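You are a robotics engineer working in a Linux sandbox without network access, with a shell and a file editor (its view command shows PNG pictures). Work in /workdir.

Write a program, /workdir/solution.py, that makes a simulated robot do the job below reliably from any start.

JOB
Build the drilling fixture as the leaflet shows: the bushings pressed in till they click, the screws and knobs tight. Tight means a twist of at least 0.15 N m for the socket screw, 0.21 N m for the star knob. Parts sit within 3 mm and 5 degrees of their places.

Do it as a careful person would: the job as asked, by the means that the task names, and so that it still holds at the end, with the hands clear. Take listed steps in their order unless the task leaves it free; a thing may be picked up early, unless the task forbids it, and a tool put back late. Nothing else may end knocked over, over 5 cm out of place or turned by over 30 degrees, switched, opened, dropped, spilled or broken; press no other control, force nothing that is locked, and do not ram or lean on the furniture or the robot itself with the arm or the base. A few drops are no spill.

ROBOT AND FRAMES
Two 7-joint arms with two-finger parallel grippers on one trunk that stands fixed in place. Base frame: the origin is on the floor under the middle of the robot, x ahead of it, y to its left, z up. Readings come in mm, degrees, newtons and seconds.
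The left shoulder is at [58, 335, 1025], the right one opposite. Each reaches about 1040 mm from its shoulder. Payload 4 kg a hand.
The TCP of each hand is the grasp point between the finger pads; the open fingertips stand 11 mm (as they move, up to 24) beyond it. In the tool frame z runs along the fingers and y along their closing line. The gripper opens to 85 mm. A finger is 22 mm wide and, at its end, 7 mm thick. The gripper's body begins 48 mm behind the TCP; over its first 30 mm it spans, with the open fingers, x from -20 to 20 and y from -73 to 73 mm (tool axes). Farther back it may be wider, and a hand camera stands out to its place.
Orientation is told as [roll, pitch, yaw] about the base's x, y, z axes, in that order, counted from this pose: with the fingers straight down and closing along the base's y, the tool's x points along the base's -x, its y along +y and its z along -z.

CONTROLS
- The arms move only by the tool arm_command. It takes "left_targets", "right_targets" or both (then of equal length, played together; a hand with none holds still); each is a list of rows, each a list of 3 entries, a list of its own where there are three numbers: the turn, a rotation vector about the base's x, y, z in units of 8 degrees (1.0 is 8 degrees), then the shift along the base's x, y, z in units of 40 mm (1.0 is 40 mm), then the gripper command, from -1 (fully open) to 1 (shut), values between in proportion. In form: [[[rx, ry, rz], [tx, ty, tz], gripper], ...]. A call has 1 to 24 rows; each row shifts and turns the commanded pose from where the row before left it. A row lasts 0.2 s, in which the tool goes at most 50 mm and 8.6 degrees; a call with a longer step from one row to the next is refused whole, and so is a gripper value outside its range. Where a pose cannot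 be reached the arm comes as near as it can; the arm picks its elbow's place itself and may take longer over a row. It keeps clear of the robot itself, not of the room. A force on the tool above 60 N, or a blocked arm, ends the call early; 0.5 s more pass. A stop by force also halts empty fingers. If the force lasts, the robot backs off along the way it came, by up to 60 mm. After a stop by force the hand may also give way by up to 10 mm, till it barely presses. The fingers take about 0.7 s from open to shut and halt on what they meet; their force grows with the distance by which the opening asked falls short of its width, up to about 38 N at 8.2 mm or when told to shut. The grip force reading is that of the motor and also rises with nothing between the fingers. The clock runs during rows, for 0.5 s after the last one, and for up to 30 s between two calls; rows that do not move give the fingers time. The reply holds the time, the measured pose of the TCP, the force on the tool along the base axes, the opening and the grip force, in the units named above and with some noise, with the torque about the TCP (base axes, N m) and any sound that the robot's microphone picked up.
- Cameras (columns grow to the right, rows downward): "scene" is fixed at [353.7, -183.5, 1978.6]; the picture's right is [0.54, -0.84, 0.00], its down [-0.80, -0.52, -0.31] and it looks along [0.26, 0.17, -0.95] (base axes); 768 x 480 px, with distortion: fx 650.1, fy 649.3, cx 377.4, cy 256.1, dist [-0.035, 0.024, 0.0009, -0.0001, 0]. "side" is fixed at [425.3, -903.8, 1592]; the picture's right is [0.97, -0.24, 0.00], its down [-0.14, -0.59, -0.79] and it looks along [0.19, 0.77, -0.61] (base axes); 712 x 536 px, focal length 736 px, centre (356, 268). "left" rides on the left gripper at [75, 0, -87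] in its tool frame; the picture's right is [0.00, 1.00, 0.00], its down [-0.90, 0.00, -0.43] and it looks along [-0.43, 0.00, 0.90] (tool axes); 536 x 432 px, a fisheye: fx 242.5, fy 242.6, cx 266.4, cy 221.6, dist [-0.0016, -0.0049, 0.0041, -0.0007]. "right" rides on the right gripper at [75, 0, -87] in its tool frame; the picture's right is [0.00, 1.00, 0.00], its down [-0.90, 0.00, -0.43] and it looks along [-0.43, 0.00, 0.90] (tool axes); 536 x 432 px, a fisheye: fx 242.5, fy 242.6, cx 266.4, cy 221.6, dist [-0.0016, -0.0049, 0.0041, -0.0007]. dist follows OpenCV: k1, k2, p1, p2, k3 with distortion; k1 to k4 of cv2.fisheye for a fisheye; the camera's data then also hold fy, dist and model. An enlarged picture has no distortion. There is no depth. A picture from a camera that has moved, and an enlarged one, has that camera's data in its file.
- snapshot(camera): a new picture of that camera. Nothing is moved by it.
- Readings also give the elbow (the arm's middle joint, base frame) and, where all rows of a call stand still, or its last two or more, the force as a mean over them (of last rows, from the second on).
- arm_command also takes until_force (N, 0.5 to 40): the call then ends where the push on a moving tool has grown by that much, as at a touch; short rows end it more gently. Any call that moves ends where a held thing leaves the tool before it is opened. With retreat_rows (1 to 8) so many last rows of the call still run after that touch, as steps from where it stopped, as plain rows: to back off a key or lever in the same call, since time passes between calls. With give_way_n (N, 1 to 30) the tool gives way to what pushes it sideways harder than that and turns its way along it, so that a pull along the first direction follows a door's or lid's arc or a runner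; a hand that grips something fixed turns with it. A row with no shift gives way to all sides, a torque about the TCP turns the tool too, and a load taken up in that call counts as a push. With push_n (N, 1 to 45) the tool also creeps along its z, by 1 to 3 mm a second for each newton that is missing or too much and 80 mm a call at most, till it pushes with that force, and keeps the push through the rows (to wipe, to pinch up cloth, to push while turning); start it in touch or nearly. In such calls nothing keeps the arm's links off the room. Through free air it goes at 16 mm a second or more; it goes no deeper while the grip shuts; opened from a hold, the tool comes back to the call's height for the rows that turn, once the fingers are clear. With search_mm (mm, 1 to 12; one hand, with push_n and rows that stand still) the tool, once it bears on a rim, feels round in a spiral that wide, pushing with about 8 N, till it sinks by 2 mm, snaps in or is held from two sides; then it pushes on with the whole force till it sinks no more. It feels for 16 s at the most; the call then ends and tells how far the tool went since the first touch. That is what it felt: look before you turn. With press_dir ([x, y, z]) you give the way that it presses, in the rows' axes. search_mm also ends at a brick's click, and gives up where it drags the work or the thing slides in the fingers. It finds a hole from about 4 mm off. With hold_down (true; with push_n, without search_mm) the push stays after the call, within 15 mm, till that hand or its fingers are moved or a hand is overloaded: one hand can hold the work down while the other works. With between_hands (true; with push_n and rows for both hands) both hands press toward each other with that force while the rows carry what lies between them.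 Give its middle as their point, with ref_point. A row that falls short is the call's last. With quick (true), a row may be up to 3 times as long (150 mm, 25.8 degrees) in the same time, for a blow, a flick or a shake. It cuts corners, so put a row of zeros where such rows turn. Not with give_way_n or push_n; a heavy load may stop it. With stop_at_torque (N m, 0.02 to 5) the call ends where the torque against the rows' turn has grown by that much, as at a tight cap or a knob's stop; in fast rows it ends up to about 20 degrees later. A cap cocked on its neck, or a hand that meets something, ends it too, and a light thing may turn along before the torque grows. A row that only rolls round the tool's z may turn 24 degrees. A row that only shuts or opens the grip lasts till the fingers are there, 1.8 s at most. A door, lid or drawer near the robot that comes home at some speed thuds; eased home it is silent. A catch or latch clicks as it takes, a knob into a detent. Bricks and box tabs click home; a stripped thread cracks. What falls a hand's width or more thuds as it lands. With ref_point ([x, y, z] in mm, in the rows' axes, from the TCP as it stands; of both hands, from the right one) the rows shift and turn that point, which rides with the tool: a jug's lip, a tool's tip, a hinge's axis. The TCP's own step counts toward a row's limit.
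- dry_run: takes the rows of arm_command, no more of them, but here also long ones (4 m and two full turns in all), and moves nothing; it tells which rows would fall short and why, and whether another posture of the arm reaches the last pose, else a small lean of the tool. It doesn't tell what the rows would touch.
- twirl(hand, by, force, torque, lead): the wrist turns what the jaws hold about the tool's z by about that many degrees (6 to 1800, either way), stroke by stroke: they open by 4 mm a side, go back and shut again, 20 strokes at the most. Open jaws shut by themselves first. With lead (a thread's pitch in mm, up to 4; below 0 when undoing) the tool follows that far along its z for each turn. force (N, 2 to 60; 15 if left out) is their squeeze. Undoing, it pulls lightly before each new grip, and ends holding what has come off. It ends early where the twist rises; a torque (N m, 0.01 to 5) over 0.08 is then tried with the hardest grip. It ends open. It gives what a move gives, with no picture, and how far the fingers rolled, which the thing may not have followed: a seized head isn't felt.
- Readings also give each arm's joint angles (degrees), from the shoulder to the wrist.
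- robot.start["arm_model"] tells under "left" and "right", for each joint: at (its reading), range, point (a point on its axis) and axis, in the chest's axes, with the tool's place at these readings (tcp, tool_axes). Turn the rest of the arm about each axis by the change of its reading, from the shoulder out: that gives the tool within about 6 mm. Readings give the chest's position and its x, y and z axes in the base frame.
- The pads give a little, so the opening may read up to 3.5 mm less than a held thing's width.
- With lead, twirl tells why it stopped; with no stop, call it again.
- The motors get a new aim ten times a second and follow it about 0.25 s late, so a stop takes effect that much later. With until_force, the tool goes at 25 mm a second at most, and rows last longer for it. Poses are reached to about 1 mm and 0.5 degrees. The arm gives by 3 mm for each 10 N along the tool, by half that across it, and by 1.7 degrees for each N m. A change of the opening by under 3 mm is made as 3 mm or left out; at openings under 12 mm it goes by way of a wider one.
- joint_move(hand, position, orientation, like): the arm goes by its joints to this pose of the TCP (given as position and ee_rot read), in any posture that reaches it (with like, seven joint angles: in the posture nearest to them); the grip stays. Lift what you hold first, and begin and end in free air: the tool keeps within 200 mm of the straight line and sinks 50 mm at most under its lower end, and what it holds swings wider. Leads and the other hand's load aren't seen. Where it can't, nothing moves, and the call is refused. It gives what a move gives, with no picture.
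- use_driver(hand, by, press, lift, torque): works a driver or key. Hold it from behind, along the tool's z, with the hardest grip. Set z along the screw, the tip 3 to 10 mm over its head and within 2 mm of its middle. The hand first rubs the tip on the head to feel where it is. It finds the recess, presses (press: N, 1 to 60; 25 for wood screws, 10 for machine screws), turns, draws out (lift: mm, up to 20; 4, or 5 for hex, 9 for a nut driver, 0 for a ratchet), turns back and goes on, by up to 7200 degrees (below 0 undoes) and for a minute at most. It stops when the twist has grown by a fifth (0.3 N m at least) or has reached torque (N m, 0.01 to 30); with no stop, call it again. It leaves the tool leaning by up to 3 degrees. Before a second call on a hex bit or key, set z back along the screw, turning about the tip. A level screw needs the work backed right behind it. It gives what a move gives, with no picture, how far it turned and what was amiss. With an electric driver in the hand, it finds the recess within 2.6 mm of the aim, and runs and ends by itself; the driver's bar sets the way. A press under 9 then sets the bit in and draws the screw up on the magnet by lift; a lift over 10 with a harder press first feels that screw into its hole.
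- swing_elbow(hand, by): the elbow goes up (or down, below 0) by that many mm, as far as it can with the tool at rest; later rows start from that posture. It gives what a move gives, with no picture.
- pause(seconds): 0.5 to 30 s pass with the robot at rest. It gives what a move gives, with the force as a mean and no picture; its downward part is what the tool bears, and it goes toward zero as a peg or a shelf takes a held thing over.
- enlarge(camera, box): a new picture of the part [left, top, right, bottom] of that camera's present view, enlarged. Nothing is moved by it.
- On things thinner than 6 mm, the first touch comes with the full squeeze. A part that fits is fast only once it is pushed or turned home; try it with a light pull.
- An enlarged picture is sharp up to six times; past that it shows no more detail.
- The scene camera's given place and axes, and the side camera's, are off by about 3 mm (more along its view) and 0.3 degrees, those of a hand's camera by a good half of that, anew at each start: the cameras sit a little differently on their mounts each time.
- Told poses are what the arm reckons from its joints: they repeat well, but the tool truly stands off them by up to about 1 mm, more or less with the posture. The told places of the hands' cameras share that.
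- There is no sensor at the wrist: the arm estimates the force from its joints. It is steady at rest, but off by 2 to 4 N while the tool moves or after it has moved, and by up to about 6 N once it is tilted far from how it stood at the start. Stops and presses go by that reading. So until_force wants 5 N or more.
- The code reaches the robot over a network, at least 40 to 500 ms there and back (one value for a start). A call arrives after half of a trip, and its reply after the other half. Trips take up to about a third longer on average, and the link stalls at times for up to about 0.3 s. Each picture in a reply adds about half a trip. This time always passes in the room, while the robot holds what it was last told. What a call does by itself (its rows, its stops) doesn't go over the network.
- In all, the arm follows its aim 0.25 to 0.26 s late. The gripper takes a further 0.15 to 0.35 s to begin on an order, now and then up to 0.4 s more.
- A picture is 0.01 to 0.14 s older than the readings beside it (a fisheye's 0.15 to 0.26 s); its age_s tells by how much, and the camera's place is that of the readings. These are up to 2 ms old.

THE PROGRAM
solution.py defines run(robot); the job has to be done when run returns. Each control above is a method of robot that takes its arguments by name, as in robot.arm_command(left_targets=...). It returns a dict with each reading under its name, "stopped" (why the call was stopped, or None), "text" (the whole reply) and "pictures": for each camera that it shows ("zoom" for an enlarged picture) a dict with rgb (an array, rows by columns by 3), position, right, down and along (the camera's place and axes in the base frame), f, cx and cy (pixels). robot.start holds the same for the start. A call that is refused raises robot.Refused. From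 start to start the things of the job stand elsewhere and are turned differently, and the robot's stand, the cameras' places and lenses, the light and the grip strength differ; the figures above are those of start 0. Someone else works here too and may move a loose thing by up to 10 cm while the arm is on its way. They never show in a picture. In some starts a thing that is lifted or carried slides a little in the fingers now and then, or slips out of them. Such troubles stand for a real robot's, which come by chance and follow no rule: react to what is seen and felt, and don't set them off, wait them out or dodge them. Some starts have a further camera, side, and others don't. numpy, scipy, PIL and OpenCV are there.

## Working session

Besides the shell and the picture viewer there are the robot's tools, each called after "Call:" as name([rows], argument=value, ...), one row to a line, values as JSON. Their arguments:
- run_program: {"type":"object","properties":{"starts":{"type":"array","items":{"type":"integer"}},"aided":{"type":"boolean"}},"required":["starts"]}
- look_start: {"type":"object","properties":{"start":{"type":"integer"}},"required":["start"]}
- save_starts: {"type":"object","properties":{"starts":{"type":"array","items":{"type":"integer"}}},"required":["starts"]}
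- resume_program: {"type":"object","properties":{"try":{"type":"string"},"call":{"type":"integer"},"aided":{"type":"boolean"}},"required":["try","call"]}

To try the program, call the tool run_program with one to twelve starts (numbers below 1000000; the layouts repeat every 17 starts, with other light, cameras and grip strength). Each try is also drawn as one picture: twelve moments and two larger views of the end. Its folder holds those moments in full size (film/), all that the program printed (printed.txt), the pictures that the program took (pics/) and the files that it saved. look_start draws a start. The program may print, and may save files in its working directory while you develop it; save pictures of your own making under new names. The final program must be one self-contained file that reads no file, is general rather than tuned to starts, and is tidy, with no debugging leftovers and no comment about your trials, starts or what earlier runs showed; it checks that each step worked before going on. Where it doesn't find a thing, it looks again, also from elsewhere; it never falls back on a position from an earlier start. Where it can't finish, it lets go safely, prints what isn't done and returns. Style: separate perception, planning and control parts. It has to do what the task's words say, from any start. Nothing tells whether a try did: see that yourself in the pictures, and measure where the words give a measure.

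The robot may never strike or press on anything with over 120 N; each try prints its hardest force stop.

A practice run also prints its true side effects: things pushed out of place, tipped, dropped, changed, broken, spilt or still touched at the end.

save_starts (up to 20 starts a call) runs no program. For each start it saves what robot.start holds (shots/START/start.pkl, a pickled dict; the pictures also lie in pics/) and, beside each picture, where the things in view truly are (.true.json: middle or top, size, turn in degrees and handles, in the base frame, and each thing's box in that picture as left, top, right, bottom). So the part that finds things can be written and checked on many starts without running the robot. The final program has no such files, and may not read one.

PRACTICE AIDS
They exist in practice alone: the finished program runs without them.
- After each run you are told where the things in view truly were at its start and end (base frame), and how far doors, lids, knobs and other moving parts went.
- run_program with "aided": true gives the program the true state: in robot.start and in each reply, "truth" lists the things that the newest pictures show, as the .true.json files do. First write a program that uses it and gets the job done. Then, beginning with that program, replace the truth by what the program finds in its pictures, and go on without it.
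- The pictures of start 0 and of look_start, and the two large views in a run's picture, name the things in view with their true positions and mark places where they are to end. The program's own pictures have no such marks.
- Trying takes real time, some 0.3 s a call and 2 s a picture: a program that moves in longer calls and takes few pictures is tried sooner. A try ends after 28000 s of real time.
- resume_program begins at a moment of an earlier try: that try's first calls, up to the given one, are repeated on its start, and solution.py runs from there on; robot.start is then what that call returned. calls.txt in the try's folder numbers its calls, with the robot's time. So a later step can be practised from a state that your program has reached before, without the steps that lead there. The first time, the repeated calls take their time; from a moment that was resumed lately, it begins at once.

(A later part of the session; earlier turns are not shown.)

```bash
cd /workdir; cat src/d_planning.py
```

```text
# ======================================================================================
# Planning: reach, room, grasps, routes and viewpoints
# ======================================================================================

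FINGERS_DOWN = np.diag([-1.0, 1.0, -1.0])
CAMERA_IN_TOOL = np.array([75, 0, -87.5])
HOVER = 45      # height over a grasp from which the hand goes straight down


class Arm:
    """Kinematics of one arm with its elbow held up. Poses may come stacked."""
    UPPER, FORE, HAND, REACH = 421.0, 314.4, 309.5, 724.0

    def __init__(self, name, chest):
        self.name = name
        self.side = 1 if name == "left" else -1
        self.shoulder = np.asarray(chest) + (60, 330 * self.side, 0)
        self.rest = self.aimed(self.shoulder + (260, 270 * self.side, 55), -UP, 0)

    def wrist(self, poses):
        return poses[..., :3, 3] - self.HAND * poses[..., :3, 2]

    def elbow(self, poses):
        line = self.wrist(poses) - self.shoulder
        span = np.minimum(np.linalg.norm(line, axis=-1, keepdims=True), self.REACH + 10)
        line = unit(line)
        up = unit(UP - line * line[..., 2:])
        along = (self.UPPER ** 2 - self.FORE ** 2 + span ** 2) / (2 * span)
        out = np.sqrt(np.maximum(self.UPPER ** 2 - along ** 2, 1))
        return self.shoulder + along * line + out * unit(up + 0.27 * self.side * np.cross(up, line))

    def joints(self, poses):
        elbow, z, s = self.elbow(poses), poses[..., :3, 2], self.side
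        upper, fore = unit(elbow - self.shoulder), unit(self.wrist(poses) - elbow)
        second, fourth, sixth = unit(np.cross(UP, upper)), unit(np.cross(upper, fore)), unit(np.cross(fore, z))
        bend = np.where(np.sum(fourth * sixth, axis=-1) < -0.3, -1, 1)
        sixth = sixth * bend[..., None]
        return np.stack([-s * np.degrees(np.arctan2(upper[..., 1], upper[..., 0])), angle_between(UP, upper),
                         s * signed_angle(second, fourth, upper), angle_between(upper, fore),
                         s * signed_angle(fourth, sixth, fore), bend * angle_between(fore, z),
                         s * signed_angle(sixth, -poses[..., :3, 1], z)], axis=-1)

    def untwisted(self, position, z):
        """The tool's x at which the last joint is about in the middle of its range."""
        outward = unit((position - self.HAND * z - self.shoulder) * (1, 1, 0))
        return outward - (z - UP) * np.sum(outward * z, axis=-1, keepdims=True) / np.maximum(1 - z[..., 2:], 1e-6)

    def twist(self, poses):
        z = poses[..., :3, 2]
        return signed_angle(self.untwisted(poses[..., :3, 3], z), poses[..., :3, 0], z)

    def aimed(self, position, z, twist):
        x = turn(z * twist) @ self.untwisted(position, z)
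        return pose_of(position, np.c_[x, np.cross(z, x), z])

    def strain(self, poses, lift=0):
        """How awkward poses are, also when raised by lift; inf where the arm cannot take them."""
        wrist = self.wrist(poses) - self.shoulder
        span = np.maximum(np.linalg.norm(wrist, axis=-1), np.linalg.norm(wrist + lift * UP, axis=-1))
        lean, twist = angle_between(poses[..., :3, 2], -UP), np.abs(self.twist(poses))
        joints = np.abs(self.joints(poses))
        possible = ((span < self.REACH) & (wrist[..., 0] > 190) & (lean < 62) & (twist < 140)
                    & (joints[..., 5] < 108) & (joints[..., 6] < 155) & (joints[..., 3] < 135))
        cost = ((lean / 45) ** 2 + (twist / 150) ** 2 + ramp(span, 690, 750)
                + ramp(joints[..., 5], 90, 120) + ramp(joints[..., 6], 115, 165))
        return np.where(possible, cost, np.inf)

    def within_reach(self, pose):
        """The pose, leaned toward the shoulder as far as the arm needs it."""
        for _ in range(40):
            toward = self.shoulder - self.wrist(pose)
            if length(toward) <= self.REACH + 2:
                break
            pose = turned(pose, turn(0.7 * unit(np.cross(toward, pose[:3, 2]))))
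        return pose

    def skeleton(self, pose):
        """Points along the arm, all of which lies within some 55 mm of them."""
        wrist, elbow = self.wrist(pose), self.elbow(pose)
        hand = apply(pose, [(0, 0, -30), (0, 25, -60), (0, -25, -60), (55, 0, -100)])
        return np.r_[np.linspace(elbow, wrist, 7), np.linspace(wrist, hand[0], 7), hand]


@lru_cache(maxsize=None)
def feelers(gap):
    """Points all over the hand, and the extra room that each wants."""
    solids = gripper(gap).shape.solids
    rules = [(2.5, 0)] * 2 + [(4, 0.5)] * 2 + [(8, 3)] * 2 + [(14, 9)] * (len(solids) - 6)
    clouds = [solid.skin(spacing) for solid, (spacing, _) in zip(solids, rules)]
    return np.concatenate(clouds), np.repeat([extra for _, extra in rules], [len(c) for c in clouds])


def room(points, world, extra=0.0, enough=30.0):
    """The least distance of points from the things of the world, up to a distance that is enough."""
    extra = np.broadcast_to(extra, len(points))
    least = enough
    for thing in world.things:
        shape, margin = thing.kind.shape, max(least, 0) + extra.max()
        near = ((points - thing.middle) ** 2).sum(axis=1) < (shape.radius + margin) ** 2
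        local, wanted = apply(inverse(thing.pose), points[near]), extra[near]
        for solid in shape.solids if len(local) else ():
            close = np.flatnonzero(local[:, 2] < solid.bounds[1][2] + margin)
            close = close[((local[close] > solid.bounds[0] - margin)
                           & (local[close] < solid.bounds[1] + margin)).all(axis=1)]
            if len(close):
                least = min(least, (solid.distance(local[close]) - wanted[close]).min())
    return least


def hand_room(pose, gap, world, enough=30.0):
    points, extra = feelers(round(gap))
    return room(apply(pose, points), world, extra, enough)


def arm_room(arm, pose, other):
    """The room between an arm and the skeleton of the other one."""
    return np.linalg.norm(arm.skeleton(pose)[:, None] - other, axis=2).min() - 125


def plan_route(arm, start, goal, gap, load, world, other):
    """Legs of poses, up, across and down, that go no higher than need be; load is points in the tool frame."""
    wanted = 12.0 if len(load) else 25.0

    def room_at(pose):
        around_load = room(apply(pose, load), world, 0, wanted) if len(load) else wanted
        return min(hand_room(pose, gap, world, wanted), around_load, arm_room(arm, pose, other))

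    def leg(a, b):
        twists = arm.twist(a), arm.twist(b)
        bend = turn_vector(swing(a[:3, 2], b[:3, 2]))
        count = int(max(pose_gap(a, b)[0] / 24, (length(bend) + abs(twists[1] - twists[0])) / 7)) + 1
        poses = [arm.within_reach(arm.aimed(a[:3, 3] + t * (b - a)[:3, 3], turn(t * bend) @ a[:3, 2],
                                            np.interp(t, (0, 1), twists)))
                 for t in np.arange(1, count) / count]
        return [pose for p, q in zip([a] + poses, poses + [b]) for pose in line(p, q, 45, 8.3)]

    needed = min(room_at(start), room_at(goal)) - 1
    best, most = None, -np.inf
    for rise in (None, 0, 15, 30, 50, 75, 100, 130, 170, 220):
        corners = [start, goal]
        if rise is not None:
            top = max(start[2, 3], goal[2, 3]) + rise
            corners[1:1] = [arm.within_reach(shifted(p, (top - p[2, 3]) * UP)) for p in corners if p[2, 3] < top - 1]
        legs = [leg(a, b) for a, b in zip(corners, corners[1:])]
        least = min(room_at(pose) for poses in legs for pose in poses)
        if least >= needed:
            return legs
        if least > most:
            best, most = legs, least
    return best if most > min(4, needed - 4) else None


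def bearing(azimuth, slope):
    """The direction that lies so many degrees off the vertical, toward an azimuth."""
    return turn(azimuth * UP) @ turn(slope * EY) @ UP


def plan_viewpoint(arm, start, target, radius, dislike, world, other, screens=(), twists=range(-120, 121, 30)):
    """A tool pose from which the hand camera sees a ball around a target, or None.

    dislike(direction) is the cost of looking from that direction; screens may hide the target."""
    directions = [bearing(azimuth, slope) for slope in (15, 30, 45, 60, 70) for azimuth in range(0, 360, 20)]
    sights = [unit((-0.2, aside, 1)) for aside in ((0, 0.5, -0.5) if radius < 60 else (0,))]
    poses, costs = [], []
    for direction in sorted(directions, key=dislike)[:45]:
        starts = target + 12 * direction + np.r_[np.eye(3), -np.eye(3)] * 4
        hidden = np.isfinite(World(screens).cast(starts, starts + 190 * direction)[0]).mean()
        for twist, sight in itertools.product(twists, sights):
            rotation = arm.aimed(target, -UP, twist)[:3, :3]
            rotation = swing(rotation @ sight, -direction) @ rotation
            for further in (0, 50, 110):
                eye = target + (175 + 0.8 * radius + further) * direction
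                poses.append(pose_of(eye - rotation @ CAMERA_IN_TOOL, rotation))
                costs.append(dislike(direction) + 6 * hidden + further / 100 + 0.3 * abs(sight[1]))
    poses = np.array(poses)
    costs = costs + 0.4 * arm.strain(poses) + np.abs(arm.twist(poses) - arm.twist(start)) / 250
    for index in np.argsort(costs)[:np.isfinite(costs).sum()]:
        if arm_room(arm, poses[index], other) > 25 and hand_room(poses[index], 85, world) > 25:
            return poses[index]
    return None


@dataclass(eq=False)
class Grasp:
    tool: np.ndarray        # the tool's pose in the part's frame
    width: float
    opening: float
    cost: float
    exact: bool = True      # whether the part can be fitted from this grasp


@lru_cache(maxsize=None)
def grasps_of(kind):
    """The grasps in which the pads lie square to a part; the hand may lean about their closing line."""
    across, _, height = kind.shape.size

    def grasp(point, rotation, width, aside, depth, cost):
        rotation = rotation @ FINGERS_DOWN
        tool = pose_of(point - rotation @ (aside, 0, tip_reach(width) - depth), rotation)
        return Grasp(tool, width, width + 9, cost)

    leans = range(-170, 181, 10)
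    if not kind.small:
        return [grasp((0, along, height / 2), turn(lean * EX) @ turn(side * UP), across, 0, depth,
                      (along / 45) ** 2 + abs(depth - 4) / 5 + abs(lean) / 60)
                for lean in range(-40, 41, 10) for side in (90, -90)
                for along in (0, 20, -20, 45, -45) for depth in (4, 2, 0, -2)]
    if kind is KNOB:
        return [grasp(18 * UP, turn(spin * UP) @ turn(lean * EY), width, 0, depth, cost + abs(depth - 7) / 5)
                for lean in leans for spin, width, cost in ((0, 31.1, 0), (30, 36, 1)) for depth in (7, 4)]
    head = kind.shape.solids[0].bounds[1][2] / 2 * UP
    return [grasp(head, turn(lean * EY), across, aside, depth, (aside / 12) ** 2 + ((5.5 - depth) / 4) ** 2)
            for lean in leans for aside in (0, 4, -4, 7, -7) for depth in (5.2, 3.8, 2.8, 1.5)]


def rough_grasps(kind, pose, arms):
    """Pinches of a part askew, which serve only to get it out of an awkward spot; the best come first."""
    middle = apply(pose, kind.shape.middle)
    surface = kind.shape.points if kind.small else kind.shape.solids[0].skin(2.5)
    points = apply(pose, surface[np.abs(surface[:, 1]) < 36]) - middle
    heading = np.degrees(np.arctan2(pose[1, 1], pose[0, 1]))
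    yaws = np.arange(0, 360, 6) if kind.small else (heading, heading + 180)
    tools = np.array([pose_of(middle, turn(yaw * UP) @ turn(roll * EX) @ turn(lean * EY) @ FINGERS_DOWN)
                      for yaw in yaws for roll in range(-24, 25, 8 if kind.small else 3)
                      for lean in range(-48, 49, 8)])
    strains = np.min([arm.strain(tools, HOVER) for arm in arms], axis=0)
    asides = np.arange(-21, 21.1, 1.5)
    found = []
    for rotation, strain in zip(tools[np.isfinite(strains), :3, :3], strains[np.isfinite(strains)]):
        local, up = points @ rotation, rotation[2]

        def extent(among, y=local[:, 1]):
            return np.where(among, y, 99).min(axis=1), np.where(among, y, -99).max(axis=1)

        beside = np.abs(local[:, 0] - asides[:, None]) - 11
        low, high = extent(beside < 2.5 + 4 * abs(up[0]))
        centres, openings = (low + high) / 2, high - low + 5
        depths = (points[:, 2].min() + 1 - asides * up[0] - centres * up[1]
                  + 11 * abs(up[0]) + (openings / 2 + 7) * abs(up[1])) / up[2]
        off_pad = np.maximum(beside, local[:, 2] - depths[:, None])
        low, high = extent(off_pad < 0)
        touches = [(off_pad < 0) & (np.abs(local[:, 1] - y[:, None]) < 0.3) for y in (low, high)]
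        first, second = (touch @ local / np.maximum(touch.sum(axis=1, keepdims=True), 1) for touch in touches)
        slants = angle_between(second - first, EY)
        wedge = np.ptp(extent(off_pad < 1.5), axis=0) - (high - low)
        margin = np.minimum(np.abs(high - low - np.ptp(extent(off_pad < -1.5), axis=0)), 2)
        costs = 1 + (slants / 18) ** 2 + wedge + 0.7 * margin + (asides / 20) ** 2
        for i in np.flatnonzero((high - low > 7) & (slants < 28) & (wedge < 1.1)):
            width = high[i] - low[i]
            tool = pose_of(middle + rotation @ (asides[i], centres[i], depths[i] - tip_reach(width)), rotation)
            found.append((costs[i] + strain, Grasp(inverse(pose) @ tool, width, openings[i], costs[i], False)))
    return sorted(found, key=lambda entry: entry[0])


def crowding(tool, grasp, world):
    """The cost of what stands around the fingers in a grasp and on the way down to it."""
    if any(hand_room(tool, gap, world, 1) < 0.7 for gap in (grasp.opening, grasp.width)):
        return np.inf
    around = min(hand_room(shifted(tool, lift * UP), grasp.opening, world, 5) for lift in (4, 25, HOVER))
    return np.inf if around < 0.7 else 2.5 * float(ramp(around, 4.5, 0.7)) ** 2


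def roomy_rough_grasps(thing, world, arms, count=12):
    kept = []
    for cost, grasp in rough_grasps(thing.kind, thing.pose, arms)[:12000]:
        if len(kept) == count and cost > kept[-1][0]:
            break
        cost += crowding(thing.pose @ grasp.tool, grasp, world)
        if np.isfinite(cost):
            kept = sorted(kept + [(cost, grasp)], key=lambda entry: entry[0])[:count]
    return [grasp for _, grasp in kept]


class Station:
    """A pose of a part, and the ways in which each arm can have each grasp on the part there."""

    def __init__(self, kind, pose, grasps, world, fitting=False):
        self.pose, self.grasps, self.world, self.fitting = pose, grasps, world, fitting
        step = 15 if kind.symmetry == 0 or (fitting and kind.small) else kind.symmetry
        self.likes = np.array([pose @ pose_of(rotation=turn(spin * UP)) for spin in range(0, 360, step)])
        self.floor = apply(pose, kind.shape.corners)[:, 2].min()
        self.tables, self.known = {}, {}

    def strains(self, arm):
        """The arm's strain for each grasp and each of the part's like poses."""
        if arm not in self.tables:
            tools = self.likes @ np.array([grasp.tool for grasp in self.grasps])[:, None]
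            lowest = tools[..., 2, 3] + 23 * tools[..., 2, 2] - 11 * np.abs(tools[..., 2, :2]).sum(axis=-1)
            usable = (tools[..., 2, 2] < -0.5) & (lowest > self.floor - 3)
            usable &= np.array([[grasp.exact or not self.fitting] for grasp in self.grasps])
            self.tables[arm] = np.full(usable.shape, np.inf)
            self.tables[arm][usable] = arm.strain(tools[usable], HOVER) + 2 * np.abs(tools[usable][:, 2, 1])
        return self.tables[arm]

    def access(self, arm, index):
        """The cost and the tool pose of the best way to have a grasp here."""
        if (arm, index) not in self.known:
            grasp, strains = self.grasps[index], self.strains(arm)[index]
            best = np.inf, None
            for like in np.argsort(strains)[:10]:
                if strains[like] >= best[0] - 0.2:
                    break
                tool = self.likes[like] @ grasp.tool
                best = min(best, (strains[like] + crowding(tool, grasp, self.world), tool), key=lambda way: way[0])
            self.known[arm, index] = best
        return self.known[arm, index]


@dataclass
class Transfer:
    """One pick and one put."""
    cost: float = np.inf
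    arm: Arm = None
    grasp: Grasp = None
    pick: np.ndarray = None
    put: np.ndarray = None
    fitting: bool = False


def transfer_bounds(arm, source, target):
    return (source.strains(arm).min(axis=1) + target.strains(arm).min(axis=1)
            + [grasp.cost for grasp in source.grasps])


def best_transfer(arms, source, target, limit=np.inf):
    options = sorted((bound, index, arm.name, arm) for arm in arms
                     for index, bound in enumerate(transfer_bounds(arm, source, target)) if bound < limit)
    best = Transfer()
    for bound, index, _, arm in options:
        if bound >= best.cost:
            break
        first, second = (target, source) if target.fitting else (source, target)
        if np.isfinite(first.access(arm, index)[0]):
            cost = source.grasps[index].cost + first.access(arm, index)[0] + second.access(arm, index)[0]
            if cost < best.cost:
                best = Transfer(cost, arm, source.grasps[index], source.access(arm, index)[1],
                                target.access(arm, index)[1], target.fitting)
    return best


def resting_places(kind, world, arms):
    """Poses in which a part could be laid on free board, a few handy spots for each way of lying."""
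    board = world.the(BOARD)
    half = board.kind.shape.size / 2 - 45
    grid = np.stack(np.meshgrid(np.arange(-half[0], half[0], 15), np.arange(-half[1], half[1] + 15, 15), 0), -1)
    spots = apply(board.pose, grid.reshape(-1, 3))
    far = np.array([np.linalg.norm((spots - arm.shoulder)[:, :2], axis=1) for arm in arms])
    area = np.r_[np.c_[circle(16), np.zeros(16)] * (kind.shape.radius + 24), np.c_[circle(8), np.zeros(8)] * 20]
    free = None
    for tilt, yaw in itertools.product(kind.tilts, range(0, 360, 30)):
        if tilt == 180 or (tilt == 0 and yaw >= max(kind.symmetry, 1)):
            continue
        rotation = turn(yaw * UP) @ turn(tilt * EX)
        if not kind.small:
            area = np.array([(x, y, 0) for x in (-32, -16, 0, 16, 32) for y in range(-135, 136, 9)]) @ rotation.T
        if free is None or not kind.small:
            heights = world.height_under((spots[:, None] + area).reshape(-1, 3)).reshape(len(spots), -1)
            free = np.flatnonzero(heights.max(axis=1) < board.pose[2, 3] + 2)
        for spot in {free[cost[free].argmin()] for cost in (*far, far.max(axis=0)) if len(free)}:
            yield world.settle(kind, pose_of(spots[spot] - rotation @ kind.shape.middle, rotation))


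def plan_transfer(thing, seat, world, arms, keep_free=(), tried=()):
    """The next transfer toward a seat: straight there, or to a place from which that goes better.

    Without a seat the part is only moved off the things in keep_free. Picks like those tried cost more."""
    kind, world = thing.kind, world.without(thing)
    crowded = World(world.things + list(keep_free))
    if kind.symmetry == 0 and abs(thing.pose[2, 2]) < 0.95:
        level = unit(np.cross(UP, thing.pose[:3, 2]))
        thing.pose = pose_of(thing.pose[:3, 3], np.c_[level, np.cross(thing.pose[:3, 2], level), thing.pose[:3, 2]])

    def shunned(grasp):
        repeats = sum(pose_gap(thing.pose @ grasp.tool, tool)[1] < 15 for tool in tried)
        return replace(grasp, cost=grasp.cost + 0.7 * repeats)

    grasps = [shunned(grasp) for grasp in grasps_of(kind)]
    goal = None if seat is None else Station(kind, seat, grasps, world, fitting=True)
    best = Transfer() if seat is None else best_transfer(arms, Station(kind, thing.pose, grasps, world), goal)
    detour, least = 2.5, best.cost
    if least < detour + 1.5:
        return best
    lifts = grasps + [shunned(grasp) for grasp in roomy_rough_grasps(thing, world, arms)]
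    source = Station(kind, thing.pose, lifts, world)

    def bound(a, b):
        return 0 if b is None else min(transfer_bounds(arm, a, b).min() for arm in arms)

    stops = []
    for pose in resting_places(kind, crowded, arms):
        arrival, departure = Station(kind, shifted(pose, 2 * UP), lifts, crowded), Station(kind, pose, grasps, crowded)
        dead_end = 20 - 5 * pose[2, 2]
        stops.append((bound(source, arrival) + min(bound(departure, goal), dead_end), arrival, departure, dead_end))
    for rank, (estimate, arrival, departure, dead_end) in enumerate(sorted(stops, key=lambda stop: stop[0])):
        if detour + estimate >= least or (rank > 12 and least < 16):
            break
        first = best_transfer(arms, source, arrival, least - detour)
        if detour + first.cost < least:
            onward = 0 if goal is None else min(best_transfer(arms, departure, goal).cost, dead_end)
            if detour + first.cost + onward < least:
                best, least = first, detour + first.cost + onward
    return best


def plan_put_aside(arm, thing, grasp, world):
    """The tool pose at which a held part can be laid on free board, or None."""
    world = world.without(thing)
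    for drop in (2, 7, 14):
        stations = [Station(thing.kind, shifted(pose, drop * UP), [grasp], world)
                    for pose in resting_places(thing.kind, world, [arm])]
        cost, tool = min((s.access(arm, 0) for s in stations), key=lambda way: way[0], default=(np.inf, None))
        if np.isfinite(cost):
            return tool
    return None


def upright_like(pose, seat, kind):
    """The pose in a seat that takes the least turning of a part."""
    if kind.small:
        return pose_of(seat[:3, 3], swing(pose[:3, 2], seat[:3, 2]) @ pose[:3, :3])
    likes = [seat @ pose_of(rotation=turn(spin * UP)) for spin in range(0, 360, kind.symmetry)]
    return min(likes, key=lambda like: pose_gap(like, pose)[1])


def plan_work_place(world, arms):
    """The nearest pose of the base at which an upright hand reaches every seat with ease."""
    base, board = world.the(BASE).pose, World([world.the(BOARD)])
    plate = BASE.shape.points[BASE.shape.owner == 0] * (1, 1, 0) + 5 * UP

    def cost(shift):
        pose = shifted(base, shift)
        span = max(min(length((seat.pose(pose)[:3, 3] - arm.shoulder)[:2]) for arm in arms) for seat in SEATS)
        return length(shift) + abs(shift[1]) + 10 * max(span - 692, 0) + 300 * (4 - room(apply(pose, plate), board, 0, 4))

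    return shifted(base, min(((x, y, 0) for x in range(0, -200, -5) for y in range(-30, 31, 10)), key=cost))


def plan_slide(bridge, change, world, arms):
    """The grasp on the mounted bridge by which the base is moved."""
    grasps, around = grasps_of(BRIDGE), world.without(bridge)
    return best_transfer(arms, Station(BRIDGE, bridge.pose, grasps, around),
                         Station(BRIDGE, change @ bridge.pose, grasps, World([world.the(BOARD)])))
```

```bash
cd /workdir; cat src/e_control.py src/f_lookout.py
```

```text
# ======================================================================================
# Control: the hands and the cameras
# ======================================================================================


class Setback(Exception):
    """A step did not come out as it should."""


class Rig:
    """The robot's controls, its latest readings and the count of clicks that it has heard."""

    def __init__(self, robot):
        self.robot, self.readings, self.clicks = robot, robot.start, 0
        self.hands = [Hand(self, Arm(name, robot.start["chest position"])) for name in ("left", "right")]
        self.arms = [hand.arm for hand in self.hands]
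        self.overhead = Camera(self, "scene")

    def do(self, control, **arguments):
        try:
            reply = getattr(self.robot, control)(**arguments)
        except self.robot.Refused as refusal:
            raise Setback(f"{control} was refused: {refusal}") from None
        if "left_position" in reply:
            self.readings = reply
        self.clicks += any(sound in str(reply.get("heard")) for sound in ("snap", "click"))
        return reply

    def hand_of(self, arm):
        return self.hands[self.arms.index(arm)]


class Camera:
    def __init__(self, rig, name, hand=None):
        self.rig, self.name, self.hand = rig, name, hand
        self.lens = rig.robot.start["pictures"][name]
        self.size = np.array(self.lens["rgb"].shape[1::-1])
        self.mount = self.told_pose(self.lens) if hand is None else inverse(hand.pose) @ self.told_pose(self.lens)
        self.error = np.eye(4)

    @staticmethod
    def told_pose(picture):
        axes = np.c_[picture["right"], picture["down"], picture["along"]]
        return pose_of(picture["position"], Rotation.from_matrix(axes).as_matrix())

    @property
    def pose(self):
        return (self.mount if self.hand is None else self.hand.pose @ self.mount) @ self.error

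    def frame(self, centre, radius):
        """The part of the camera's whole picture that holds a ball."""
        local = apply(inverse(self.pose), centre)
        rim = local + np.c_[circle(12) * radius, np.zeros(12)] @ swing(UP, unit(local)).T
        off_axis = np.radians(np.minimum(angle_between(rim, UP), 85))
        pixels = unit(rim[:, :2]) * self.lens["f"] * (np.tan(off_axis) if self.hand is None else off_axis)[:, None]
        pixels += self.lens["cx"], self.lens["cy"]
        middle, half = (pixels.max(axis=0) + pixels.min(axis=0)) / 2, np.clip(np.ptp(pixels, axis=0) / 2, 40, None)
        return np.clip([middle - half, middle + half], 0, self.size)

    def look(self, centre, radius):
        frame = self.frame(centre, radius)
        if np.ptp(frame, axis=0).min() < 30:
            raise Setback(f"the {self.name} camera cannot see that place")
        picture = self.rig.do("enlarge", camera=self.name, box=frame.ravel().tolist())["pictures"]["zoom"]
        hands = [Thing(gripper(round(max(hand.gap, 0))), hand.pose) for hand in self.rig.hands]
        return View(picture, self.told_pose(picture) @ self.error, centre, hands)

    def look_at(self, thing, margin=14):
        return self.look(thing.middle, thing.kind.shape.radius + margin)


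class Hand:
    def __init__(self, rig, arm):
        self.rig, self.arm, self.name = rig, arm, arm.name
        self.opening = min(self.gap, 85)
        self.load = self.grasp = None
        self.camera = Camera(rig, arm.name, self)

    def reading(self, name):
        return np.array(self.rig.readings[f"{self.name}_{name}"], float)

    @property
    def pose(self):
        attitude = Rotation.from_euler("xyz", self.reading("ee_rot"), degrees=True)
        return pose_of(self.reading("position"), attitude.as_matrix() @ FINGERS_DOWN)

    @property
    def gap(self):
        return float(self.reading("finger_gap"))

    @property
    def partner(self):
        return next(hand for hand in self.rig.hands if hand is not self)

    @property
    def skeleton(self):
        return self.arm.skeleton(self.pose)

    def rows(self, poses):
        squeeze = 1 - 2 * float(self.opening) / 85
        return {f"{self.name}_targets": [
            [(turn_vector(b[:3, :3] @ a[:3, :3].T) / 8).tolist(), ((b - a)[:3, 3] / 40).tolist(), squeeze]
            for a, b in zip([self.pose] + poses, poses)]}

    def follow(self, poses, **options):
        """Moves through poses, one a row, and tells why the move was cut short, if it was."""
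        stopped = None
        while poses and not stopped:
            poses = line(self.pose, poses[0], 45, 8.5) + poses[1:]
            stopped = self.rig.do("arm_command", **self.rows(poses[:24]), **options)["stopped"]
            poses = poses[24:]
            if self.load is not None:
                self.load.pose = self.pose @ inverse(self.grasp.tool)
                if not self.holds_something():
                    raise Setback(f"the {self.load.kind.name} is not between the fingers")
        return stopped

    def holds_something(self):
        return self.opening == 0 and self.gap > 5

    def glide(self, goal, pace=20):
        stopped = self.follow(line(self.pose, goal, pace))
        if stopped:
            raise Setback(f"the {self.name} hand was stopped: {stopped}")

    def rise(self, height=HOVER):
        """Goes straight up, slowly at first."""
        start, low = self.pose, shifted(self.pose, min(height, 16) * UP)
        stopped = self.follow(line(start, low, 4) + line(low, self.arm.within_reach(shifted(start, height * UP)), 12))
        if stopped:
            raise Setback(f"the {self.name} hand was stopped: {stopped}")

    def creep(self, goal, pace=2.0, force=8):
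        """Moves slowly, stops at a touch, and tells whether the way was free."""
        return not self.follow(line(self.pose, goal, pace), until_force=force)

    def trim(self, goal, point, tolerance=0.35):
        """Goes to a pose nearby, again and again until a point that rides with the tool is on its mark."""
        local = apply(inverse(goal), point)
        for attempt in range(10):
            miss = (apply(self.pose, local) - point) * (1, 1, 0.6)
            if np.linalg.norm(miss, axis=-1).max() < tolerance * (1 + attempt / 12):
                return
            self.glide(goal, 8)

    def set_opening(self, opening):
        self.opening = float(np.clip(opening, 0, 85))
        if opening > 0:
            self.load = self.grasp = None
        self.follow([self.pose])

    def travel(self, goal, world):
        """Goes to a pose by a free route."""
        if max(pose_gap(self.pose, goal)) < 2:
            return
        load = [] if self.load is None else apply(inverse(self.grasp.tool), self.load.kind.shape.points[::3])
        legs = plan_route(self.arm, self.pose, goal, max(self.gap, 0), load, world.without(self.load),
                          self.partner.skeleton)
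        if legs is None:
            raise Setback(f"the {self.name} hand has no free way")
        path = [pose for leg in legs for pose in leg + leg[-1:]][:-1]
        if self.falls_short(path):
            self.mend_posture()
            if self.falls_short(path):
                raise Setback(f"the {self.name} arm cannot follow its route")
        stopped = self.follow(path)
        if stopped or max(pose_gap(self.pose, goal)) > 6:
            raise Setback(f"the {self.name} hand did not arrive: {stopped}")

    def falls_short(self, path):
        marks = path[::-1][::len(path) // 24 + 1][::-1]
        return any("fall short" in key for key in self.rig.do("dry_run", **self.rows(marks)))

    def mend_posture(self):
        """Brings the elbow back up while the tool stays where it is."""
        self.rig.do("joint_move", hand=self.name, position=self.reading("position").tolist(),
                    orientation=self.reading("ee_rot").tolist(), like=self.arm.joints(self.pose).tolist())

    def retire(self, world):
        self.travel(self.arm.rest, world)
        if np.abs(self.reading("joint angles") - self.arm.joints(self.pose))[[1, 3, 4, 5, 6]].max() > 20:
            self.mend_posture()

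    def go_to_see(self, target, radius, dislike, world, screens=(), **options):
        pose = plan_viewpoint(self.arm, self.pose, target, radius, dislike, world, self.partner.skeleton,
                              screens, **options)
        if pose is None:
            raise Setback(f"the {self.name} hand finds no place to look from")
        self.travel(pose, world)


# ======================================================================================
# The job: keeping track of things, and building the fixture
# ======================================================================================


def near_to(wanted, weight=0.05):
    return lambda direction: weight * angle_between(direction, wanted)


class Lookout:
    """Points the cameras and keeps the world up to date."""

    def __init__(self, rig, world):
        self.rig, self.world = rig, world
        self.mirages = []

    def nearest_hand(self, point):
        return min(self.rig.hands, key=lambda hand: length(hand.arm.shoulder - point))

    def clear_view(self):
        for hand in self.rig.hands:
            hand.retire(self.world)

    def get_bearings(self):
        """Finds the base, the board and the leaflet, and corrects all cameras on the base."""
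        ahead = np.mean([arm.shoulder for arm in self.rig.arms], axis=0) + (650, 0, -275)
        self.world.add(BENCH, pose_of(ahead + 150 * UP))
        self.clear_view()
        base, overview = self.find_base(ahead)
        self.world.things = [Thing(BENCH, shifted(base.pose, -9 * UP))]
        for kind, within in ((BOARD, 160), (LEAFLET, 600)):
            sightings = find(kind, overview, World(self.world.things[:1]), base.middle, within)
            if sightings and sightings[0][0] > 0.45:
                self.world.add(kind, levelled(sightings[0][1]))
            elif kind is BOARD:
                raise Setback("the parts board is nowhere to be seen")
        self.world.things.append(base)
        seen = [self.calibrate(hand) for hand in self.rig.hands]
        correction = shifted(seen[0], (seen[1] - seen[0])[:3, 3] / 2) @ inverse(base.pose)
        overhead = self.rig.overhead
        overview.camera = correction @ overview.camera
        overhead.error = inverse(overhead.mount) @ overview.camera
        base.pose = correction @ base.pose
        for thing, depth in zip(self.world.things[1:-1], (0, 9)):
            guess = correction @ thing.pose
            sight = guess[:3, 3] - overview.eye
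            guess = shifted(guess, sight * (base.pose[2, 3] - depth - guess[2, 3]) / sight[2])
            thing.pose = fit(thing.kind, guess, [overhead.look_at(thing)], spread((6, 6, 0), 0, 2), 12, [base])
        self.world.the(BENCH).pose = shifted(self.world.the(BOARD).pose, -9 * UP)

    def find_base(self, ahead):
        overhead = self.rig.overhead
        for height in (0, 45, -45, 90, -90):
            overview = overhead.look(ahead, 900)
            bench = World([Thing(BENCH, pose_of(ahead + height * UP))])
            sightings = find(BASE, overview, bench, ahead, 420)
            if sightings:
                view = overhead.look_at(Thing(BASE, sightings[0][1]))
                poses = [fit(BASE, turned(levelled(sightings[0][1]), turn(flip * UP)), [view],
                             spread((8, 8, 25), 0, 2), 8) for flip in (0, 180)]
                pose = max(poses, key=lambda p: agreement(BASE, p, [view]))
                if agreement(BASE, pose, [view]) > LIKELY:
                    return Thing(BASE, pose), overview
        raise Setback("the fixture's base is nowhere to be seen")

    def calibrate(self, hand):
        """Corrects a hand's camera from views of the base, and tells where that camera has the base."""
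        base = self.world.the(BASE)
        toward = hand.arm.shoulder - base.middle
        azimuth = np.degrees(np.arctan2(toward[1], toward[0]))
        cameras, seen = [], []
        for aside, slope, twist in ((0, 15, -100), (75, 45, -30), (-75, 45, 30), (0, 15, 100),
                                    (40, 30, 70), (-40, 30, -70)):
            if len(seen) < 4:
                hand.go_to_see(base.middle, 110, near_to(bearing(azimuth + aside, slope)), self.world, twists=[twist])
                view = hand.camera.look_at(base)
                pose = fit(BASE, base.pose, [view], spread(8, 0.5, 1), 16)
                if agreement(BASE, pose, [view]) > 0.62:
                    cameras.append(view.camera)
                    seen.append(pose)
        if len(seen) < 3:
            raise Setback(f"the {hand.name} camera does not make out the base")
        hand.camera.error, pose = solve_mount(cameras, seen)
        hand.retire(self.world)
        return pose

    def missing(self, kind):
        return PARTS[kind] - sum(thing.kind is kind for thing in self.world.things)

    def review(self):
        """Checks from overhead that the loose things are where they were, and seeks those that are not."""
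        self.clear_view()
        self.review_base()
        for thing in [t for kind in PARTS for t in self.world.loose(kind)]:
            view, others = self.rig.overhead.look_at(thing), self.world.without(thing).things
            if Outline(thing.kind, thing.pose, view, others).share_shown > 0.5:
                pose = fit(thing.kind, thing.pose, [view], spread((2, 2, 0), 1, 2), 4, others)
                if credit(thing.kind, pose, [view], others) < 0.6:
                    self.world.forget(thing)
        wanted = [kind for kind in PARTS if self.missing(kind)]
        if wanted:
            centres = [c for c in self.tiles(220, 260) if np.ptp(self.rig.overhead.frame(c, 170), axis=0).min() > 60]
            views = [self.rig.overhead.look(centre, 170) for centre in centres]
            for kind in wanted:
                self.take_in(kind, views, self.rig.overhead)

    def review_base(self):
        base = self.world.the(BASE)
        built = [thing for thing in self.world.things if thing.built_in]
        view = self.rig.overhead.look_at(base, 30)
        trust, pose = refit(BASE, base.pose, [view], spread((8, 8, 0), 0, 4), built)
        if trust < LIKELY:
            bench = World([Thing(BENCH, base.pose)])
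            trust, pose = max(find(BASE, self.rig.overhead.look_at(base, 160), bench), default=(0, None),
                              key=lambda sighting: sighting[0])
            if trust < 0.45:
                raise Setback("the fixture's base is not where it was")
        if max(pose_gap(pose, base.pose)) > 1:
            self.world.move_base(levelled(shifted(pose, (base.pose - pose)[2, 3] * UP)))

    def tiles(self, depth, width):
        """Points spread over the bench around the board, the nearest to its middle first."""
        points = [(x, y, 0) for x in np.arange(-210 + depth / 2, 230, depth) for y in np.arange(-2, 2.1) * width]
        return apply(self.world.the(BOARD).pose, sorted(points, key=length))

    def take_in(self, kind, views, camera):
        """Adds to the world what the views show of a kind and a closer look bears out."""
        sightings = sorted((s for view in views for s in find(kind, view, self.world)), key=lambda s: -s[0])
        checked, confirmed = [], []
        for trust, pose in sightings:
            middle = apply(pose, kind.shape.middle)
            enough = sum(t > 0.7 for t, _ in confirmed) >= self.missing(kind)
            if trust < 0.35 or enough or len(checked) == self.missing(kind) + 3:
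                break
            if all(length((middle - other)[:2]) > min(kind.shape.radius, 25) for other in checked):
                checked.append(middle)
                closer = find(kind, camera.look_at(Thing(kind, pose), 20), self.world, middle, 35)
                confirmed += closer[:1]
        for trust, pose in sorted(confirmed, key=lambda s: -s[0]):
            thing = Thing(kind, pose)
            doubted = sum(m.kind is kind and length(m.middle - thing.middle) < 10 for m in self.mirages)
            parts = World(t for t in self.world.things if t.kind.small or t.kind is kind)
            if (self.missing(kind) and trust > LIKELY + 0.1 * doubted
                    and room(apply(pose, kind.shape.points), parts) > -2):
                self.world.things.append(thing)

    def search(self, kind):
        """Looks over the bench with the hands' cameras until one such part has turned up."""
        for side, centre in itertools.product((70, -70), self.tiles(220, 210)):
            hand = self.nearest_hand(centre)
            hand.partner.retire(self.world)
            with suppress(Setback):
                hand.go_to_see(centre, 110, near_to(bearing(180 + side, 20)), self.world)
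                self.take_in(kind, [hand.camera.look(centre, 170)], hand.camera)
            if self.world.loose(kind):
                return
        raise Setback(f"no {kind.name} is to be seen")

    def measure(self, thing, hand):
        """Takes the pose of a loose part from two sides with the camera of the hand that is to fetch it."""
        kind, others = thing.kind, self.world.without(thing)
        views = []
        for _ in range(2):
            def dislike(direction):
                apart = sum(abs(angle_between(direction, v.eye - thing.middle) - 45) for v in views)
                return (apart + 0.5 * abs(angle_between(direction, UP) - 25)) / 15
            hand.go_to_see(thing.middle, kind.shape.radius, dislike, self.world, others.things)
            views.append(hand.camera.look_at(thing, 28))
        doubt = spread(3, 6, 6) if kind.small else spread(3, 2, 2)
        starts = [thing.pose] + [pose for _, pose in find(kind, views[0], others, thing.middle, 30)[:2]]
        poses = [fit(kind, start, views, doubt, 5 if kind.small else 8, others.things) for start in starts]
        best = max(poses, key=lambda pose: credit(kind, pose, views, others.things))
        trust, pose = refit(kind, best, views, doubt, others.things)
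        if trust < LIKELY:
            self.world.forget(thing)
            self.mirages.append(thing)
            raise Setback(f"the {kind.name} is not where it was seen")
        thing.pose = self.rested(kind, pose, others)
        if kind.small:
            board = self.world.the(BOARD)
            board.pose = fit(BOARD, board.pose, views, spread((0.3, 0.3, 0), 0, 0), 2, self.world.without(board).things)

    @staticmethod
    def rested(kind, pose, world):
        """A measured pose, put right by the surface under it if it fairly agrees with that."""
        rest = world.settle(kind, levelled(pose) if angle_between(pose[:3, 2], UP) < 2.5 else pose)
        moves = np.linalg.norm(apply(rest, kind.shape.corners) - apply(pose, kind.shape.corners), axis=1)
        return rest if moves.max() < 2 else pose

    def confirm(self, thing, hand):
        """A last look from over a grasp; gives the small change that puts the part's pose right."""
        others = self.world.without(thing).things
        view = hand.camera.look_at(thing)
        pose = fit(thing.kind, thing.pose, [view], spread((1, 1, 0), 0, 0.5), 3, others)
        hidden = Outline(thing.kind, pose, view, others).share_shown < 0.35
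        if not hidden and credit(thing.kind, pose, [view], others) < 0.45:
            self.world.forget(thing)
            raise Setback(f"the {thing.kind.name} is no longer where it was")
        return np.eye(4) if hidden else pose @ inverse(thing.pose)

    def measure_load(self, hand, agreed):
        """Finds out how a part sits in the fingers, between which it may have slid or swung."""
        thing, axes = hand.load, hand.pose[:3, :3]
        doubt = spread((3, 0.7, 3), (1, 10), 1, axes) if thing.kind.small else spread((4, 0.7, 3), (1, 3), 0.5, axes)
        trust, pose = refit(thing.kind, thing.pose, self.pair_of_views(thing, hand, agreed), doubt,
                            self.world.without(thing).things)
        if trust < 0.45:
            raise Setback(f"the {thing.kind.name} cannot be made out in the fingers")
        thing.pose, hand.grasp = pose, replace(hand.grasp, tool=inverse(pose) @ hand.pose)

    def base_seen_by(self, hand):
        """The base's pose as a hand's camera has it from where that hand stands."""
        base = self.world.the(BASE)
        others = self.world.without(base).things
        view = hand.camera.look_at(base, 0)
        pose = fit(BASE, base.pose, [view], spread((2, 2, 1), 0.15, 0.7), 7, others)
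        if agreement(BASE, pose, [view], others) < 0.5:
            raise Setback("the fixture's base is not where it was")
        return pose

    def post_watcher(self, hand, point):
        """Puts the other hand where it sees a point from a second side, and tells where it has the base."""
        own = unit(hand.camera.pose[:3, 3] - point)

        def dislike(direction):
            return 3 * (direction @ own) ** 2 + abs(angle_between(direction, UP) - 58) / 25

        screens = [t for t in self.world.things if t is not hand.load] + [Thing(gripper(round(hand.gap)), hand.pose)]
        hand.partner.go_to_see(point, 59 if hand.load.kind.small else 130, dislike, self.world, screens)
        return self.base_seen_by(hand.partner)

    @staticmethod
    def pair_of_views(thing, hand, agreed):
        """Views of a thing from both hands; agreed takes the partner's reckoning over into the hand's."""
        views = [hand.camera.look_at(thing), hand.partner.camera.look_at(thing)]
        views[1].camera = agreed @ views[1].camera
        return views

    def seated(self, seat, thing, views, base):
        """The pose over its seat of a part that the views show in that seat, or None."""
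        doubt = spread((0.5, 0.5, 3), 1, 12) if seat.kind.small else spread((0.5, 0.5, 2), 1, 0.3)
        trust, pose = refit(seat.kind, thing.pose, views, doubt, self.world.without(thing).things)
        over = inverse(seat.pose(base)) @ pose
        in_place = length(over[:2, 3]) < 2 and angle_between(over[:3, 2], UP) < 5 and over[2, 3] < seat.entry - 2
        return over if trust > 0.5 and in_place else None
```

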